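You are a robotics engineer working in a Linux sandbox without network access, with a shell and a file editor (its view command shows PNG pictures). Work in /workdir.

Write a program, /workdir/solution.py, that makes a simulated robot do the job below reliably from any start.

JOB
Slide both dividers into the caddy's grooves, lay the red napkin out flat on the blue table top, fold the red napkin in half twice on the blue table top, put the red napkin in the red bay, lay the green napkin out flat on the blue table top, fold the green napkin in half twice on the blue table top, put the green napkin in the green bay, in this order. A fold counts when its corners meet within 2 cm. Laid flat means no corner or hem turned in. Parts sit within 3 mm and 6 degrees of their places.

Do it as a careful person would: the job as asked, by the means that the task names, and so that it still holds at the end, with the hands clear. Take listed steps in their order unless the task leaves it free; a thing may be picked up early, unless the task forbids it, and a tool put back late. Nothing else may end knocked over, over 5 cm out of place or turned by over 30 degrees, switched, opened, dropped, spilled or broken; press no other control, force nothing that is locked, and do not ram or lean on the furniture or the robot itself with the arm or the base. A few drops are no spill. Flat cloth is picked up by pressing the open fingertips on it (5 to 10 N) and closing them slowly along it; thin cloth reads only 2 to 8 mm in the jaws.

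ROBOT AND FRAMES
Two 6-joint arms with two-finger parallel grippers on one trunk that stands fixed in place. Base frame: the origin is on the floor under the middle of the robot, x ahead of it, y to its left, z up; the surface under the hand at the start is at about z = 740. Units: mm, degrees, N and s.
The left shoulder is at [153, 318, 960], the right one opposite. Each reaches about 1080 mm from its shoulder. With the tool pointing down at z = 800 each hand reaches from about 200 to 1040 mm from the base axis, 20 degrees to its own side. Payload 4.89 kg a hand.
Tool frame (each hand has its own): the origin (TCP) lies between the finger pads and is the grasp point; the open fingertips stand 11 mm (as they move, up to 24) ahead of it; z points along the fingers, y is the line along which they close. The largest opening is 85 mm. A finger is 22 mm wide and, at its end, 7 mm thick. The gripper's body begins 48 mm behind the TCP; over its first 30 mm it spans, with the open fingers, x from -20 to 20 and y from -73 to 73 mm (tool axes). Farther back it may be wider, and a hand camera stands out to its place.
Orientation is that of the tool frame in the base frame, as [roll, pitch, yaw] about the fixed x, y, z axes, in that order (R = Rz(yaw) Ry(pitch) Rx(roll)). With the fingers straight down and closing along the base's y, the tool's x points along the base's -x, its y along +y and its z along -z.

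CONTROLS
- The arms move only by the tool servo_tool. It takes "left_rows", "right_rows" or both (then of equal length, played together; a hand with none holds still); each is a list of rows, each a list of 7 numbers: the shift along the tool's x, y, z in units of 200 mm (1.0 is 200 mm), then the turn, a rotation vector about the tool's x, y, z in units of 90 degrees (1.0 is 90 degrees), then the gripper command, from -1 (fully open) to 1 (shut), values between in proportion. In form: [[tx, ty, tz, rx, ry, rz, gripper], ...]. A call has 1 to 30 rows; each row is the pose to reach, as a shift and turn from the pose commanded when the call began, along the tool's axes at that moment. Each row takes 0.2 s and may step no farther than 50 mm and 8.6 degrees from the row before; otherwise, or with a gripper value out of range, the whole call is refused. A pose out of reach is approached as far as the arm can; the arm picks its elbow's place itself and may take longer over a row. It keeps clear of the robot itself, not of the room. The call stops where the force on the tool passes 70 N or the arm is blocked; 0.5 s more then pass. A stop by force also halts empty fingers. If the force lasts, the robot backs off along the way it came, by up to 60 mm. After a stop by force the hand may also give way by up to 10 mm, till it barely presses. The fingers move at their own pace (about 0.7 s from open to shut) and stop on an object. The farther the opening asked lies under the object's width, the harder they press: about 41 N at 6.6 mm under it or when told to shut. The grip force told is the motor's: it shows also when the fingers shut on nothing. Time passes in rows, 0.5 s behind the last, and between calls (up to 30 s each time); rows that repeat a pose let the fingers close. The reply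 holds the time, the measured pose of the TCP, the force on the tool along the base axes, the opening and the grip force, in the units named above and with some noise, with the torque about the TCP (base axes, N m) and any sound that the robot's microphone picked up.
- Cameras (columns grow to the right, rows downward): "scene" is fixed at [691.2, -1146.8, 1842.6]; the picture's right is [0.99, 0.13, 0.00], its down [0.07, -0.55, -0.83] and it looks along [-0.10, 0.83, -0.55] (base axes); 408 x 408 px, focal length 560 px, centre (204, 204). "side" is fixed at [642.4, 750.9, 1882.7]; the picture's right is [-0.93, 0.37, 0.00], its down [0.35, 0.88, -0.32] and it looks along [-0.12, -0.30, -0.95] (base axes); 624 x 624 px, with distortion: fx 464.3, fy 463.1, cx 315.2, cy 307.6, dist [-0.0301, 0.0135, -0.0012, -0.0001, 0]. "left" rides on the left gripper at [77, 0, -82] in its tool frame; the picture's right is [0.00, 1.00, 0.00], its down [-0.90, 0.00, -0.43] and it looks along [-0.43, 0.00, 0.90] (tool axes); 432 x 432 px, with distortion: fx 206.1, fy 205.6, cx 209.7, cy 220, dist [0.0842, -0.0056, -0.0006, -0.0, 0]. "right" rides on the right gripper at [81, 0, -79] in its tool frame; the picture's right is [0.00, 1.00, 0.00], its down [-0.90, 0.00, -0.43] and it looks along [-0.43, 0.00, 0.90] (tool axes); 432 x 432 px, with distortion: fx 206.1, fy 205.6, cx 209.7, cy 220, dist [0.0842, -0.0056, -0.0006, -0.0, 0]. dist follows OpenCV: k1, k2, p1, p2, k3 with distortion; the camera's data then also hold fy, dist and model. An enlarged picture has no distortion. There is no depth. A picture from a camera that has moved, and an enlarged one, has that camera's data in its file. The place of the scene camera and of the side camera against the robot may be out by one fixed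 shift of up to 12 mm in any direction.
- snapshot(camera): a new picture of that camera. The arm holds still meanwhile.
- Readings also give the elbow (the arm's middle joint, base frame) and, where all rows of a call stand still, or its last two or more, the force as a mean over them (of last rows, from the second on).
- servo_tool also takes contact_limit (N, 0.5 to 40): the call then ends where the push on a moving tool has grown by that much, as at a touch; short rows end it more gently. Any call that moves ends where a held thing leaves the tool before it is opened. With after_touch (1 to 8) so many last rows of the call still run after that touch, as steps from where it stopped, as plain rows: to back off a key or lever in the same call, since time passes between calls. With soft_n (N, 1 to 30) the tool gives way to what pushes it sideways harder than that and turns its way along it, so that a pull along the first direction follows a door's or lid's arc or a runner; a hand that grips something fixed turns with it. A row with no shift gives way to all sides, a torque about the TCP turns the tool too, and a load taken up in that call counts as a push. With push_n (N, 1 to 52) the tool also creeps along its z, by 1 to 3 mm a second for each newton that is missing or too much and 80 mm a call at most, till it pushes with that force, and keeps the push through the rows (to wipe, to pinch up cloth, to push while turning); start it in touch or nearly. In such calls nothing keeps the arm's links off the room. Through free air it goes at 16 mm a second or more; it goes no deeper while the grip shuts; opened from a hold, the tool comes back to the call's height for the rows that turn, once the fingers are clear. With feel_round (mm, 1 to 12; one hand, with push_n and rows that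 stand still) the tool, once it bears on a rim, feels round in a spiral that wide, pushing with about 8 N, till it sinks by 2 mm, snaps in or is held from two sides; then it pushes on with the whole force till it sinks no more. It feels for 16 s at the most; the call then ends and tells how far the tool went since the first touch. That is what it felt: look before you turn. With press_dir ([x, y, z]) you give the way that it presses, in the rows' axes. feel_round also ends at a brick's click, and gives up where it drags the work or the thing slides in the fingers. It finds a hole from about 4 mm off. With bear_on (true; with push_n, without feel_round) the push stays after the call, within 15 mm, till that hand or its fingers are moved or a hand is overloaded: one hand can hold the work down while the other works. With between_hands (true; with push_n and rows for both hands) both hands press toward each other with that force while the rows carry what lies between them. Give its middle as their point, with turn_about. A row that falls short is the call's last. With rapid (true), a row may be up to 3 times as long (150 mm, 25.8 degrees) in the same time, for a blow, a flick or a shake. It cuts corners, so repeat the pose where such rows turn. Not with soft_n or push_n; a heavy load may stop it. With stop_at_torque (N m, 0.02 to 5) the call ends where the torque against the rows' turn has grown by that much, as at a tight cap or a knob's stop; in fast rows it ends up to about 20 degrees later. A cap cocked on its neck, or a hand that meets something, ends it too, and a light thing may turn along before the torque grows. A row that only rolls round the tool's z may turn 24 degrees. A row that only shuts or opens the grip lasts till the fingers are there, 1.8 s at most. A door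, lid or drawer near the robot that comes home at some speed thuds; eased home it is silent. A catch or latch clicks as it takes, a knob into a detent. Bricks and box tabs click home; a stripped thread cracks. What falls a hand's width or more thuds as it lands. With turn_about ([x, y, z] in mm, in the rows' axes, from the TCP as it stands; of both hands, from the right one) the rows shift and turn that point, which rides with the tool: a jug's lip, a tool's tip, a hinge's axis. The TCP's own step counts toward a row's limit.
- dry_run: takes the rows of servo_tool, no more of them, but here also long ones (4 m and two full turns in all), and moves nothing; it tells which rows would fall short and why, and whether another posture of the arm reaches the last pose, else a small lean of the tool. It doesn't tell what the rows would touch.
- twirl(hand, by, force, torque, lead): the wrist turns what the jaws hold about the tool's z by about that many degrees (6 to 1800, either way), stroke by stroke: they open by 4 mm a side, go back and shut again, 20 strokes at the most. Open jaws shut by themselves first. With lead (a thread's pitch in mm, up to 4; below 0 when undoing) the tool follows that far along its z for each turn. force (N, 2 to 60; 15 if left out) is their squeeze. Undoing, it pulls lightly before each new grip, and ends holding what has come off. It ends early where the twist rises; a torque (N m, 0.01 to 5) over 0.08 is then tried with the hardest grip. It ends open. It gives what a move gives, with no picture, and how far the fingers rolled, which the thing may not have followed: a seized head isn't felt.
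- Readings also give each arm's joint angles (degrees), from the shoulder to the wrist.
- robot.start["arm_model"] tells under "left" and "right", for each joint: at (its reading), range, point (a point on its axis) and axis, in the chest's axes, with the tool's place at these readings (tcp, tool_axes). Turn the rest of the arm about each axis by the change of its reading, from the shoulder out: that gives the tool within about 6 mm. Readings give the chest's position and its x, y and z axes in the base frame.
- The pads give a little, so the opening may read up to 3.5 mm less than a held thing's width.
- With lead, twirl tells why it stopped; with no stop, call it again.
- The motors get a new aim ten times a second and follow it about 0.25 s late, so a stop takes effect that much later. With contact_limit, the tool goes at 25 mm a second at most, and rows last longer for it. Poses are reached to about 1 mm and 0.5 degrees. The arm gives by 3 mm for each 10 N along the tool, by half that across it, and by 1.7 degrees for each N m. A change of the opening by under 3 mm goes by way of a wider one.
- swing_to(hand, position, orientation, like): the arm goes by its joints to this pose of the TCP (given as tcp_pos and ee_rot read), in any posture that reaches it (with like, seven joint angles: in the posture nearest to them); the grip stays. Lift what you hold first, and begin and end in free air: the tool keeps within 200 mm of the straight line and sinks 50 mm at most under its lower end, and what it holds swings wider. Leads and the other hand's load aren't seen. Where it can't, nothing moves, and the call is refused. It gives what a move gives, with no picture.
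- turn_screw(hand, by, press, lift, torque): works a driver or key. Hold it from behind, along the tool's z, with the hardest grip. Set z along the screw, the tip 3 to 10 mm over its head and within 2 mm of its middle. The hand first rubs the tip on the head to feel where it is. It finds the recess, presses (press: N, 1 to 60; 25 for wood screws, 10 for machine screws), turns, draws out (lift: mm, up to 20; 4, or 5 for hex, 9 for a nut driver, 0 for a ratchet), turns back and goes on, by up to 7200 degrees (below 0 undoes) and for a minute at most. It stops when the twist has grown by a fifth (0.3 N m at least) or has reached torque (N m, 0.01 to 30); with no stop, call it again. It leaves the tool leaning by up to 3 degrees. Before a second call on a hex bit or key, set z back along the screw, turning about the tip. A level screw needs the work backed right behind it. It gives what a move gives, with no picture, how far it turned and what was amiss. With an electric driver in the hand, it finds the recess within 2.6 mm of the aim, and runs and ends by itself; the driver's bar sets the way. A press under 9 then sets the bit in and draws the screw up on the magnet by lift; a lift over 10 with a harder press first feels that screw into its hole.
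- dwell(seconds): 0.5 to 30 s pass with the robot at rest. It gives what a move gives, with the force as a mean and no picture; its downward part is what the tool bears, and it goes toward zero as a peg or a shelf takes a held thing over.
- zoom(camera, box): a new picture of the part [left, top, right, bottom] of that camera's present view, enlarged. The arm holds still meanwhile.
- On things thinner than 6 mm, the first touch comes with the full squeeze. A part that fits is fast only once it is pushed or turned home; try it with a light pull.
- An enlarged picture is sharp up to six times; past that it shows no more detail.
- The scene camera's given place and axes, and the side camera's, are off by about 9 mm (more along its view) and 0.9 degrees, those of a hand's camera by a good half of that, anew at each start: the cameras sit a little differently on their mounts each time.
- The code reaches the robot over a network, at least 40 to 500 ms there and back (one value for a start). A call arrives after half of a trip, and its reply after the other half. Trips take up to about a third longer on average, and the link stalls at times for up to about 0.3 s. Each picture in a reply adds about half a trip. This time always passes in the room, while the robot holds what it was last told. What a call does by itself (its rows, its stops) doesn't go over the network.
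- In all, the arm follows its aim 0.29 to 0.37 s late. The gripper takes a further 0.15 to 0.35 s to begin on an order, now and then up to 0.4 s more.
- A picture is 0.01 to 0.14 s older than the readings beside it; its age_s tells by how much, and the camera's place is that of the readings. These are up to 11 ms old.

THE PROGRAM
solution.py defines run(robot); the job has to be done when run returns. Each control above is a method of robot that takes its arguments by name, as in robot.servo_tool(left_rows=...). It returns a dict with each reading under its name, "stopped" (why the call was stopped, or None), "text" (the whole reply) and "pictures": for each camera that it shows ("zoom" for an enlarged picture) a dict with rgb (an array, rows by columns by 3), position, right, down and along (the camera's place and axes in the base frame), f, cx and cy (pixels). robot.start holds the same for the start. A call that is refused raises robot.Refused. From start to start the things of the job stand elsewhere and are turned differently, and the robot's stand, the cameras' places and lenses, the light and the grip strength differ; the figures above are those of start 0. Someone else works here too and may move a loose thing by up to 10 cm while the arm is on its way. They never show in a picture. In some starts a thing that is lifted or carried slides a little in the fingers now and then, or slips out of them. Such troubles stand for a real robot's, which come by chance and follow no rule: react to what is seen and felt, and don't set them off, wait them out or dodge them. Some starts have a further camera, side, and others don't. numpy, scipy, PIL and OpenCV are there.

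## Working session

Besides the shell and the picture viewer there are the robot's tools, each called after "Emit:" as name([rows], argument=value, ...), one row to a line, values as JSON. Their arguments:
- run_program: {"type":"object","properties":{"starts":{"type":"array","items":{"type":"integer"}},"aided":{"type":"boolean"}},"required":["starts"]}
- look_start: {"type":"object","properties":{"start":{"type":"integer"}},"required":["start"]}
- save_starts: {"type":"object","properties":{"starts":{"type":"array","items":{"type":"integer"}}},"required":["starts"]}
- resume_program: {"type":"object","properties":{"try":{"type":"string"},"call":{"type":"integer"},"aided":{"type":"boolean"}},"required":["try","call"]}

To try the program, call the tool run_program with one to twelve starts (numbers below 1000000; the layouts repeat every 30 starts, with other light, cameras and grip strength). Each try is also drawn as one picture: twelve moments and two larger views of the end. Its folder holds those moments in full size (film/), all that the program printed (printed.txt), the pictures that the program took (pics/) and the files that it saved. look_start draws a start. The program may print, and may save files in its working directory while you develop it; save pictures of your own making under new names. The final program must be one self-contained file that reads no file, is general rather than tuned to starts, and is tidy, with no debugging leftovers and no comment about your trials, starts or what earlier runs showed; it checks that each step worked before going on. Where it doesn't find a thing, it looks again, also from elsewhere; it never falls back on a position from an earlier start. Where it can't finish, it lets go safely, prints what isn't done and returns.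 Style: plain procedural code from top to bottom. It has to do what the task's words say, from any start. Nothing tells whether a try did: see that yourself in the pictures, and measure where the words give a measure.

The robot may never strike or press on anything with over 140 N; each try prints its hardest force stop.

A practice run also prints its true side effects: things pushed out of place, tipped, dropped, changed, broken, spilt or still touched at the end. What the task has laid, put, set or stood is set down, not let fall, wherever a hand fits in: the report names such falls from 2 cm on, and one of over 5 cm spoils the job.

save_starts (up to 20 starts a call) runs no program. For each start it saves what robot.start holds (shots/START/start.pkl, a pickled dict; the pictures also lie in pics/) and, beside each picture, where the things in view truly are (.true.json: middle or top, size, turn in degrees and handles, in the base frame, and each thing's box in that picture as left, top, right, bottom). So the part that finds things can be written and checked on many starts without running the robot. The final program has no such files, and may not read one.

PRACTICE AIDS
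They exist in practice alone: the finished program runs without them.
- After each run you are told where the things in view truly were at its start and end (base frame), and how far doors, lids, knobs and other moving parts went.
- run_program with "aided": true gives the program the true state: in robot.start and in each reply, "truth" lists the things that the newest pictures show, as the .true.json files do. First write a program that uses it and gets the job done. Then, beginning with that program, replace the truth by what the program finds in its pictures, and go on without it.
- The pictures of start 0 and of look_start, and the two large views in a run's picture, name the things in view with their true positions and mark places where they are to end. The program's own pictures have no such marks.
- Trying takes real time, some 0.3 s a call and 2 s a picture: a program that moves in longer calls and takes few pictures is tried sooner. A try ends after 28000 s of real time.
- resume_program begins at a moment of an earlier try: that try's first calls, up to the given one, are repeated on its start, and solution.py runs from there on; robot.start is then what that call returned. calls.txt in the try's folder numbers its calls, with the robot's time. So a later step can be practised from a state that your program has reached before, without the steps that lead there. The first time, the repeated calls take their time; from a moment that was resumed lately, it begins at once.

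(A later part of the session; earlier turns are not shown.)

View /workdir/v/a.png

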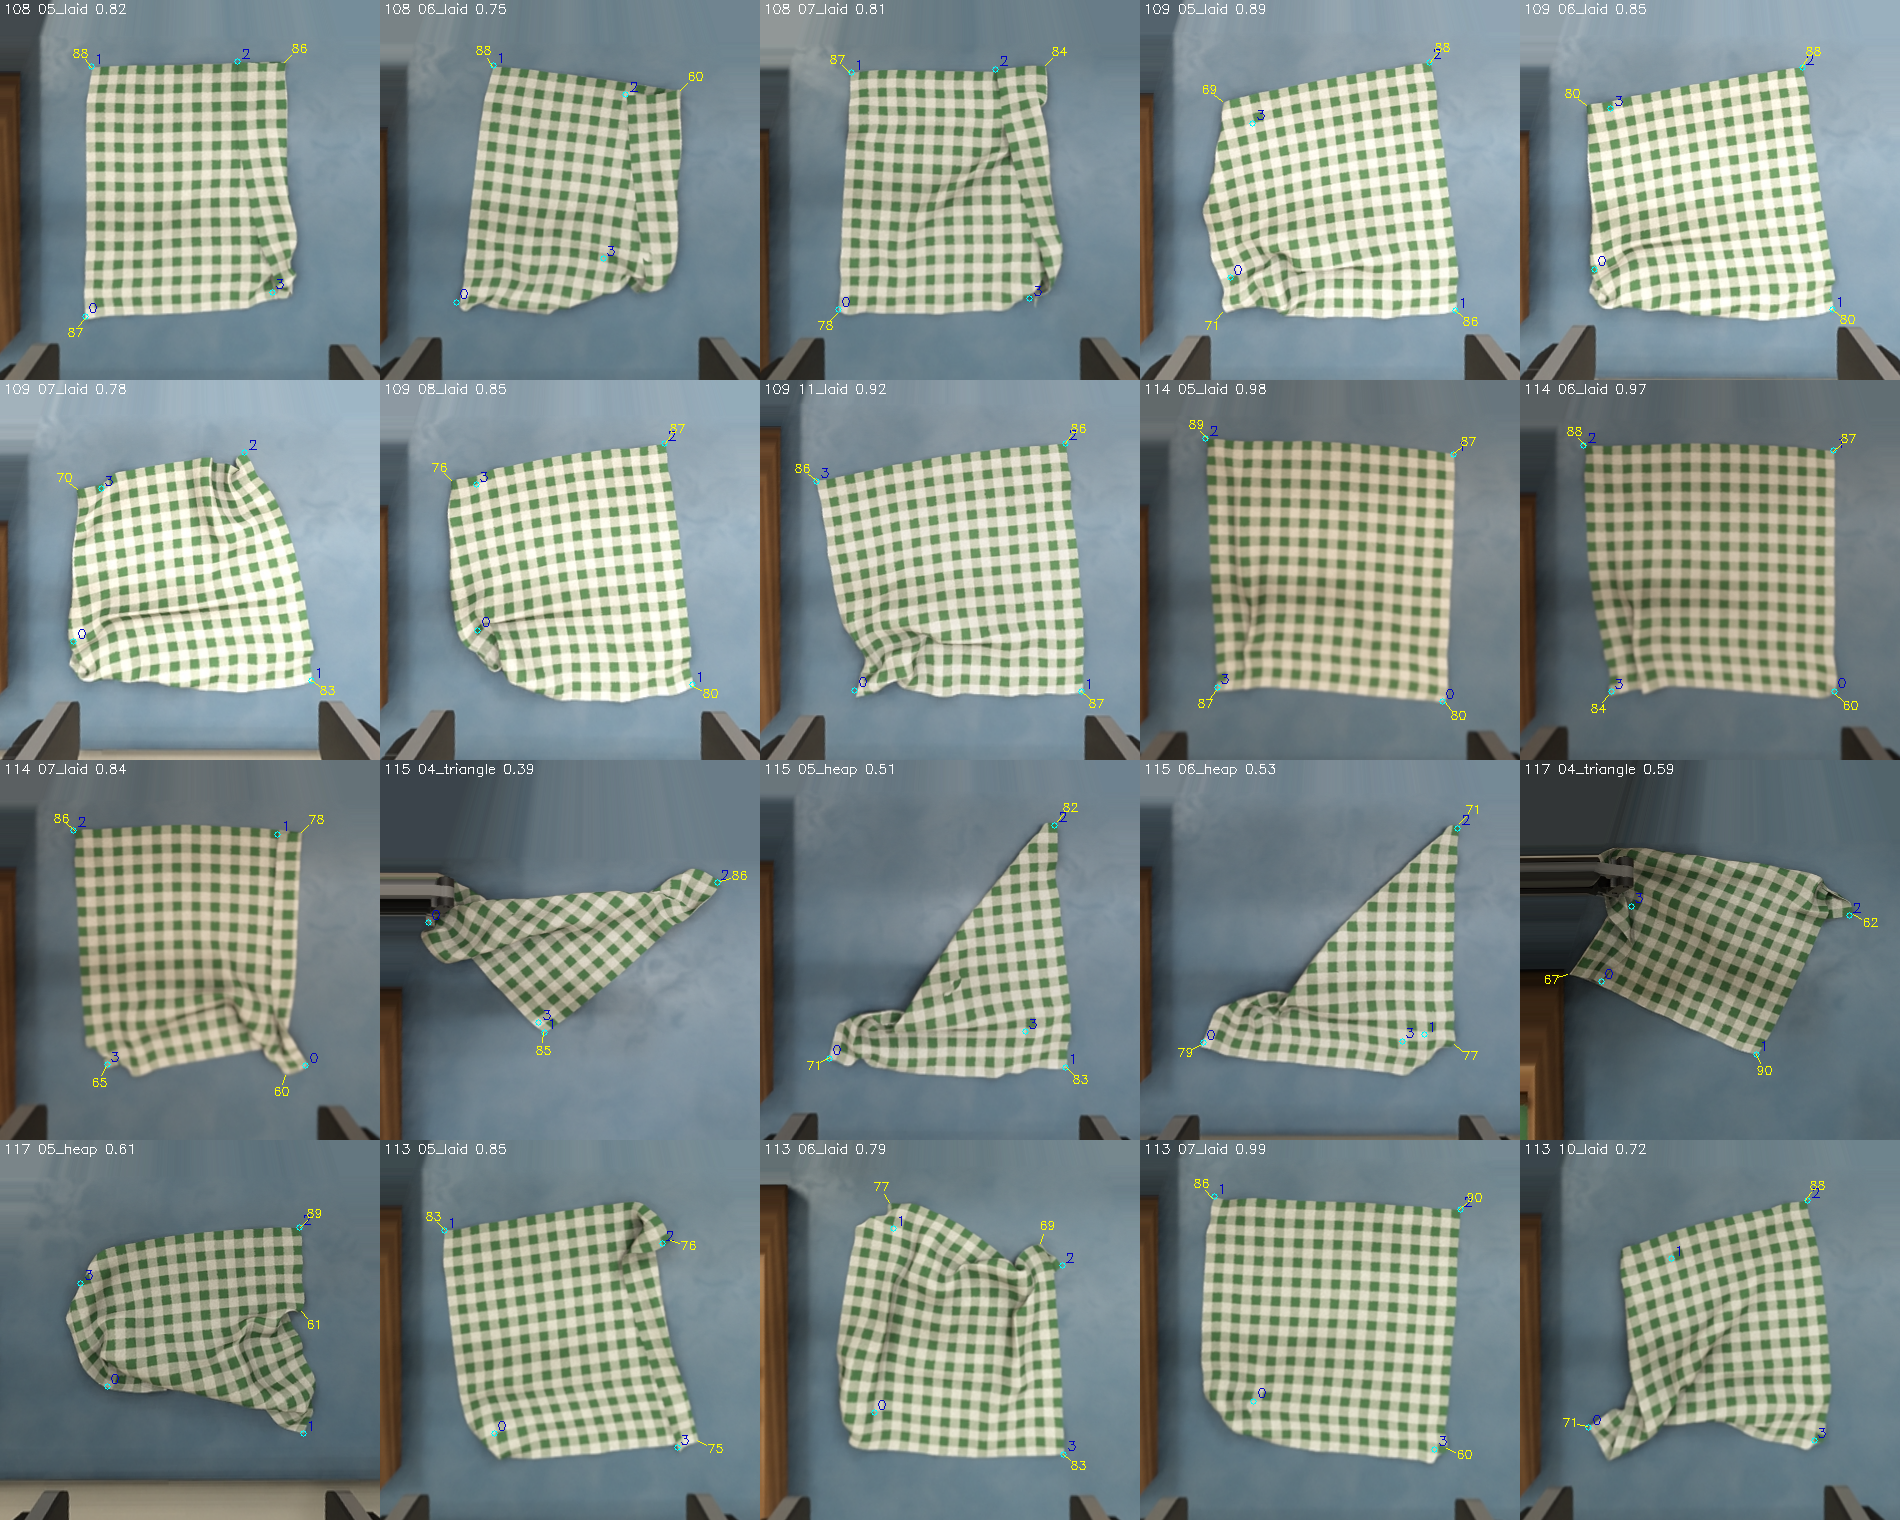

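```bash
cd /workdir; python seq.py 5 200 380 064:110:05_,06_ 064:111:05_,06_ 064:112:05_,06_,07_,08_,09_,10_,11_ 064:116:06_,07_,10_,13_ 064:117:08_ 064:118:05_,06_,09_,10_ 064:119:05_,06_,09_,10_,11_; cat src/a_motion.py; cat mock.py; cat /tmp/t2.py
```

```text
import cv2
import numpy as np
from scipy import ndimage, optimize
from scipy.spatial.transform import Rotation

HANDS = ('left', 'right')
SHOULDER = {'left': np.array([60.0, 420.0, 960.0]), 'right': np.array([60.0, -420.0, 960.0])}
TIP = 24.0  # the shut fingertips stand this far ahead of the TCP

world = {}  # the robot, its last reply and what has been measured
aim = {}    # per hand: fingertip x, y, z, yaw, lean along x, lean along y, opening
told = {}   # per hand: the tool pose last commanded


# ---------------------------------------------------------------- geometry

def vec(*parts):
    return np.hstack(parts).astype(float)


def norm(v):
    return np.linalg.norm(v, axis=-1)


def unit(v):
    return np.asarray(v, float) / norm(v)


def cross(a, b):
    return a[..., 0] * b[..., 1] - a[..., 1] * b[..., 0]


def heading(v):
    return np.degrees(np.arctan2(v[1], v[0]))


def towards(angle):
    return vec(np.cos(np.radians(angle)), np.sin(np.radians(angle)))


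def wrap(angle, low=-180, period=360):
    return (angle - low) % period + low


# ---------------------------------------------------------------- moving

def reading(hand, name):
    return world['reply'][f'{hand}_{name}']


def measured_pose(hand):
    turn = Rotation.from_euler('xyz', reading(hand, 'ee_rot'), degrees=True)
    return vec(reading(hand, 'tcp_pos')), turn.as_matrix()


def tip_rise(opening):
    """How far open fingertips stand behind shut ones."""
    return TIP + 32.6 - np.sqrt(57.15 ** 2 - (opening / 2 - 4.9) ** 2)


def leaning(lean):
    return Rotation.from_rotvec([lean[1], -lean[0], 0], degrees=True)


def wrist_middle(hand, place):
    """The yaw at which the wrist is in the middle of its range, with the hand at this place."""
    out = place - SHOULDER[hand][:2]
    return heading(out) + np.degrees(np.arcsin(127 / norm(out))) * (1 if hand == 'left' else -1)


def wrist_yaw(hand, place, yaw):
    """The yaw, or the nearest to it, that the wrist can take at this place."""
    middle = wrist_middle(hand, place)
    return middle + np.clip(wrap(yaw - middle), -163, 163)


def tool_pose(hand, goal):
    """The TCP pose for an aim. The hand leans outward where it would not reach upright."""
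    out = goal[:2] - SHOULDER[hand][:2]
    tilts = np.radians(np.arange(0, 35, 0.25))
    ahead = np.sqrt(out @ out - 127 ** 2) - 266 * np.sin(tilts) - 100 * np.cos(tilts)
    above = goal[2] + 266 * np.cos(tilts) - 100 * np.sin(tilts) - SHOULDER[hand][2]
    need = np.degrees(tilts[np.argmax(vec(np.hypot(ahead, above)[:-1], 0) < 810)])
    lean = goal[4:6] + (unit(out) * max(0, need - goal[4:6] @ unit(out)) if need else 0)
    yaw = np.clip(goal[3], *(wrist_middle(hand, goal[:2]) + vec(-166, 166)))
    axes = (leaning(lean) * Rotation.from_euler('z', yaw, degrees=True)).as_matrix() * [-1, 1, -1]
    return goal[:3] - axes[:, 2] * TIP, axes


def take_stock(hand):
    """Make the aim what the arm really does."""
    told[hand] = place, axes = measured_pose(hand)
    fingers = axes[:, 2]
    lean = fingers[:2] / max(norm(fingers[:2]), 1e-9) * np.degrees(np.arccos(min(1, -fingers[2])))
    upright = leaning(lean).inv().apply(axes[:, 1])
    joints = reading(hand, 'joint angles')
    wound = (joints[6] - joints[0]) * (1 if hand == 'left' else -1)
    opening = aim[hand][6] if hand in aim else min(85, reading(hand, 'gripper_width'))
    aim[hand] = vec(place + fingers * TIP, wrap(heading(upright) - 90, wound - 180), lean, opening)


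def play(paths, **options):
    """Run the hands through lists of aims. Returns why they ended early, or None."""
    for first in range(0, len(next(iter(paths.values()))), 30):
        rows = {}
        for hand, path in paths.items():
            start, start_axes = told[hand]
            rows[hand + '_rows'] = []
            for aim[hand] in path[first:first + 30]:
                told[hand] = place, axes = tool_pose(hand, aim[hand])
                turn = Rotation.from_matrix(start_axes.T @ axes).as_rotvec(degrees=True)
                grip = np.clip(1 - 2 * aim[hand][6] / 85, -1, 1)
                rows[hand + '_rows'].append(vec(start_axes.T @ (place - start) / 200, turn / 90, grip).tolist())
        world['reply'] = world['robot'].servo_tool(**rows, **options)
        short = 'out of reach' in world['reply']['text']
        if world['reply']['stopped'] or short:
            for hand in paths:
                take_stock(hand)
            return world['reply']['stopped'] or 'out of reach'
    return None


def to(at=None, z=None, yaw=None, lean=None, opening=None, by=None):
    """A waypoint; what is left out stays as it is."""
    return dict(at=at, z=z, yaw=yaw, lean=lean, opening=opening, by=by)


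def reached(start, waypoint):
    goal = start.copy()
    for key, part in (('at', slice(0, 2)), ('z', 2), ('yaw', 3), ('lean', slice(4, 6)), ('opening', 6)):
        if waypoint[key] is not None:
            goal[part] = waypoint[key]
    if waypoint['by'] is not None:
        goal[:3] += waypoint['by']
    return goal


def rows_allowed(hand, path):
    poses = [tool_pose(hand, goal) for goal in path]
    return all(norm(a[0] - b[0]) < 47 and Rotation.from_matrix(a[1].T @ b[1]).magnitude() < np.radians(7.8)
               for a, b in zip(poses, poses[1:]))


def move(ways, step=45, **options):
    """Move the hands together through their waypoints, by at most step mm a row."""
    paths = {hand: [aim[hand]] for hand in ways}
    for k in range(max(map(len, ways.values()))):
        legs = {hand: (paths[hand][-1], reached(paths[hand][-1], way[k] if k < len(way) else to()))
                for hand, way in ways.items()}
        count = max(1, *(int(np.ceil(norm(b[:3] - a[:3]) / step - 1e-6)) for a, b in legs.values()))
        while not all(rows_allowed(hand, np.linspace(a, b, count + 1)) for hand, (a, b) in legs.items()):
            count += 1
        for hand, (a, b) in legs.items():
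            paths[hand] += list(np.linspace(a, b, count + 1)[1:])
    return play({hand: path[1:] for hand, path in paths.items()}, **options)


def go(hand, *waypoints, **options):
    return move({hand: waypoints}, **options)


def go_all(hands, *waypoints, **options):
    return move({hand: waypoints for hand in hands}, **options)


def settle(*hands, within=0.4):
    """Take out the small difference between the aims and the measured poses."""
    goals = {hand: [aim[hand]] for hand in hands}
    for _ in range(4):
        for hand in hands:
            take_stock(hand)
        errors = [norm(aim[hand][:3] - goals[hand][0][:3]) for hand in hands]
        if max(errors) < within:
            aim.update({hand: goals[hand][0] for hand in hands})
            return
        play(goals)


"""Kinematic mock: runs solution.py's motion code with a drawn planar scene; reports row limits and reach."""
import sys, os, pickle, numpy as np, cv2
from scipy.spatial.transform import Rotation as R
sys.path.insert(0, '/workdir'); import kin
class Mock:
    class Refused(Exception): pass
    def __init__(s):
        s.start = pickle.load(open('/workdir/shots/0/start.pkl', 'rb')); s.t = 0; s.pose = {}; s.q = {}; s.w = {}; s.held = 2.0; s.cam = {}; s.polys = []; s.bars = [(576, 360, -58, 0), (692, 323, -92, 0)]; s.ik = True
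        for h in ('left', 'right'):
            s.pose[h] = (np.array(s.start[h+'_tcp_pos'], float), R.from_euler('xyz', s.start[h+'_ee_rot'], degrees=True).as_matrix()); s.q[h] = np.array(s.start[h+'_joint angles']); s.w[h] = 85
            p = s.start['pictures'][h]; P, A = s.pose[h]; s.cam[h] = (A.T@(np.array(p['position'])-P), A.T@np.array([p['right'], p['down'], p['along']]).T)
    def reply(s, stopped=None):
        r = dict(clock=s.t, text='', stopped=stopped, pictures={})
        for h, (P, A) in s.pose.items():
            r.update({h+'_tcp_pos': P.tolist(), h+'_ee_rot': R.from_matrix(A).as_euler('xyz', degrees=True).tolist(), h+'_force': [0, 0, 7], h+'_ft_torque': [0, 0, 0], h+'_gripper_width': max(s.w[h], s.held), h+'_grip_force': 41, h+'_joint angles': s.q[h].tolist()})
        return r
    def dwell(s, seconds): s.t += seconds; return s.reply()
    def servo_tool(s, left_rows=None, right_rows=None, **o):
        for h, rows in (('left', left_rows), ('right', right_rows)):
            if not rows: continue
            assert len(rows) <= 30
            P0, A0 = s.pose[h]; bad = None
            for i, r in enumerate(rows):
                P = P0+A0@np.array(r[:3])*200; A = A0@R.from_rotvec(np.array(r[3:6])*90, degrees=True).as_matrix()
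                assert np.linalg.norm(P-s.pose[h][0]) <= 50*(3 if o.get('rapid') else 1) and R.from_matrix(A.T@s.pose[h][1]).magnitude() <= np.radians(8.6)*(3 if o.get('rapid') else 1), (h, i)
                s.pose[h] = P, A; s.w[h] = (1-r[6])*42.5
                if s.ik and (i % 3 == 0 or i == len(rows)-1):
                    s.q[h], e, pts = kin.ik(h, P, A, s.q[h])
                    if e > 3 or abs(s.q[h][6]) > 168: bad = (h, round(s.t), P.round(), s.q[h].round(), round(e, 1))
            if bad: print('REACH', *bad)
        if left_rows and right_rows: assert len(left_rows) == len(right_rows)
        s.t += 0.2*len(left_rows or right_rows)+0.8
        return s.reply()
    def zoom(s, camera, box):
        P, A = s.pose[camera]; C, B = P+A@s.cam[camera][0], A@s.cam[camera][1]; k = 432/(box[2]-box[0]); f = 206*k; cx, cy = (210-box[0])*k, (220-box[1])*k
        u, v = np.meshgrid(np.arange(432)+.5, np.arange(432)+.5); d = np.dstack([(u-cx)/f, (v-cy)/f, np.ones_like(u)])@B.T
        def at(z): return C[:2]+d[..., :2]*(z-C[2])/d[..., 2:]
        im = np.full((432, 432, 3), (190, 130, 80), np.uint8); p = at(740)
        im[((p > (329, -92)) & (p < (887, 852))).all(-1)] = (110, 140, 165)
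        p = at(746)-(589, 45); im[(abs(p) < (230, 108)).all(-1)] = (170, 120, 70)
        m = (abs(p[..., 0]) > 34.4) & (abs(p) < (217.7, 95.6)).all(-1); im[m & (p[..., 0] < 0)] = (190, 60, 55); im[m & (p[..., 0] > 0)] = (70, 130, 70)
        for x, y, a, lying in s.bars:
            p = (at(750 if lying else 792)-(x, y))@R.from_euler('z', a, degrees=True).as_matrix()[:2, :2]; im[(abs(p) < (99, 26 if lying else 5)).all(-1)] = (215, 170, 115)
        for x, y, a, sx, sy, col in s.polys:
            p = (at(741)-(x, y))@R.from_euler('z', a, degrees=True).as_matrix()[:2, :2]+(sx/2, sy/2); m = ((p > 0) & (p < (sx, sy))).all(-1); n = ((p//11.54) % 2).sum(-1).astype(int)
            im[m] = np.array({'red': [(235, 220, 205), (220, 175, 160), (190, 80, 70)], 'green': [(235, 225, 205), (180, 195, 165), (85, 135, 80)]}[col])[n[m]]
        s.t += 0.5
        return dict(pictures=dict(zoom=dict(rgb=cv2.GaussianBlur(im, (0, 0), .6), position=C, right=B[:, 0], down=B[:, 1], along=B[:, 2], f=f, cx=cx, cy=cy)))
os.chdir('/tmp'); exec(open('/workdir/solution.py').read())
robot = Mock(); begin(robot)
exec(open('/workdir/mock.py').read())
print(find_bearings(), world['caddy'], world['table'], robot.t)
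robot.bars=[]; robot.held=2; colour=V['colour']='red'
robot.polys=[(572,367,3,300,300,colour)]; view=lay_flat(colour); print(bool(view))
robot.polys=[(548,367,-2,153,303,colour)]; view=fold_once(colour,view); print(bool(view),robot.t)
_look=look
def look(hand,colour,centre,size,yaw=0):
    robot.polys=[(458,718,1,303,153,colour)] if size==360 else [(530,718,1,153,153,colour)]
    return _look(hand,colour,centre,size,yaw)
view=fold_twice(colour,view); print(bool(view), robot.t)
def look(hand,colour,centre,size,yaw=0):
    robot.polys=[(400,735,45,153,153,colour)]
    return _look(hand,colour,centre,size,yaw)
robot.held=3.5; print(stow(colour,view), robot.t)
```

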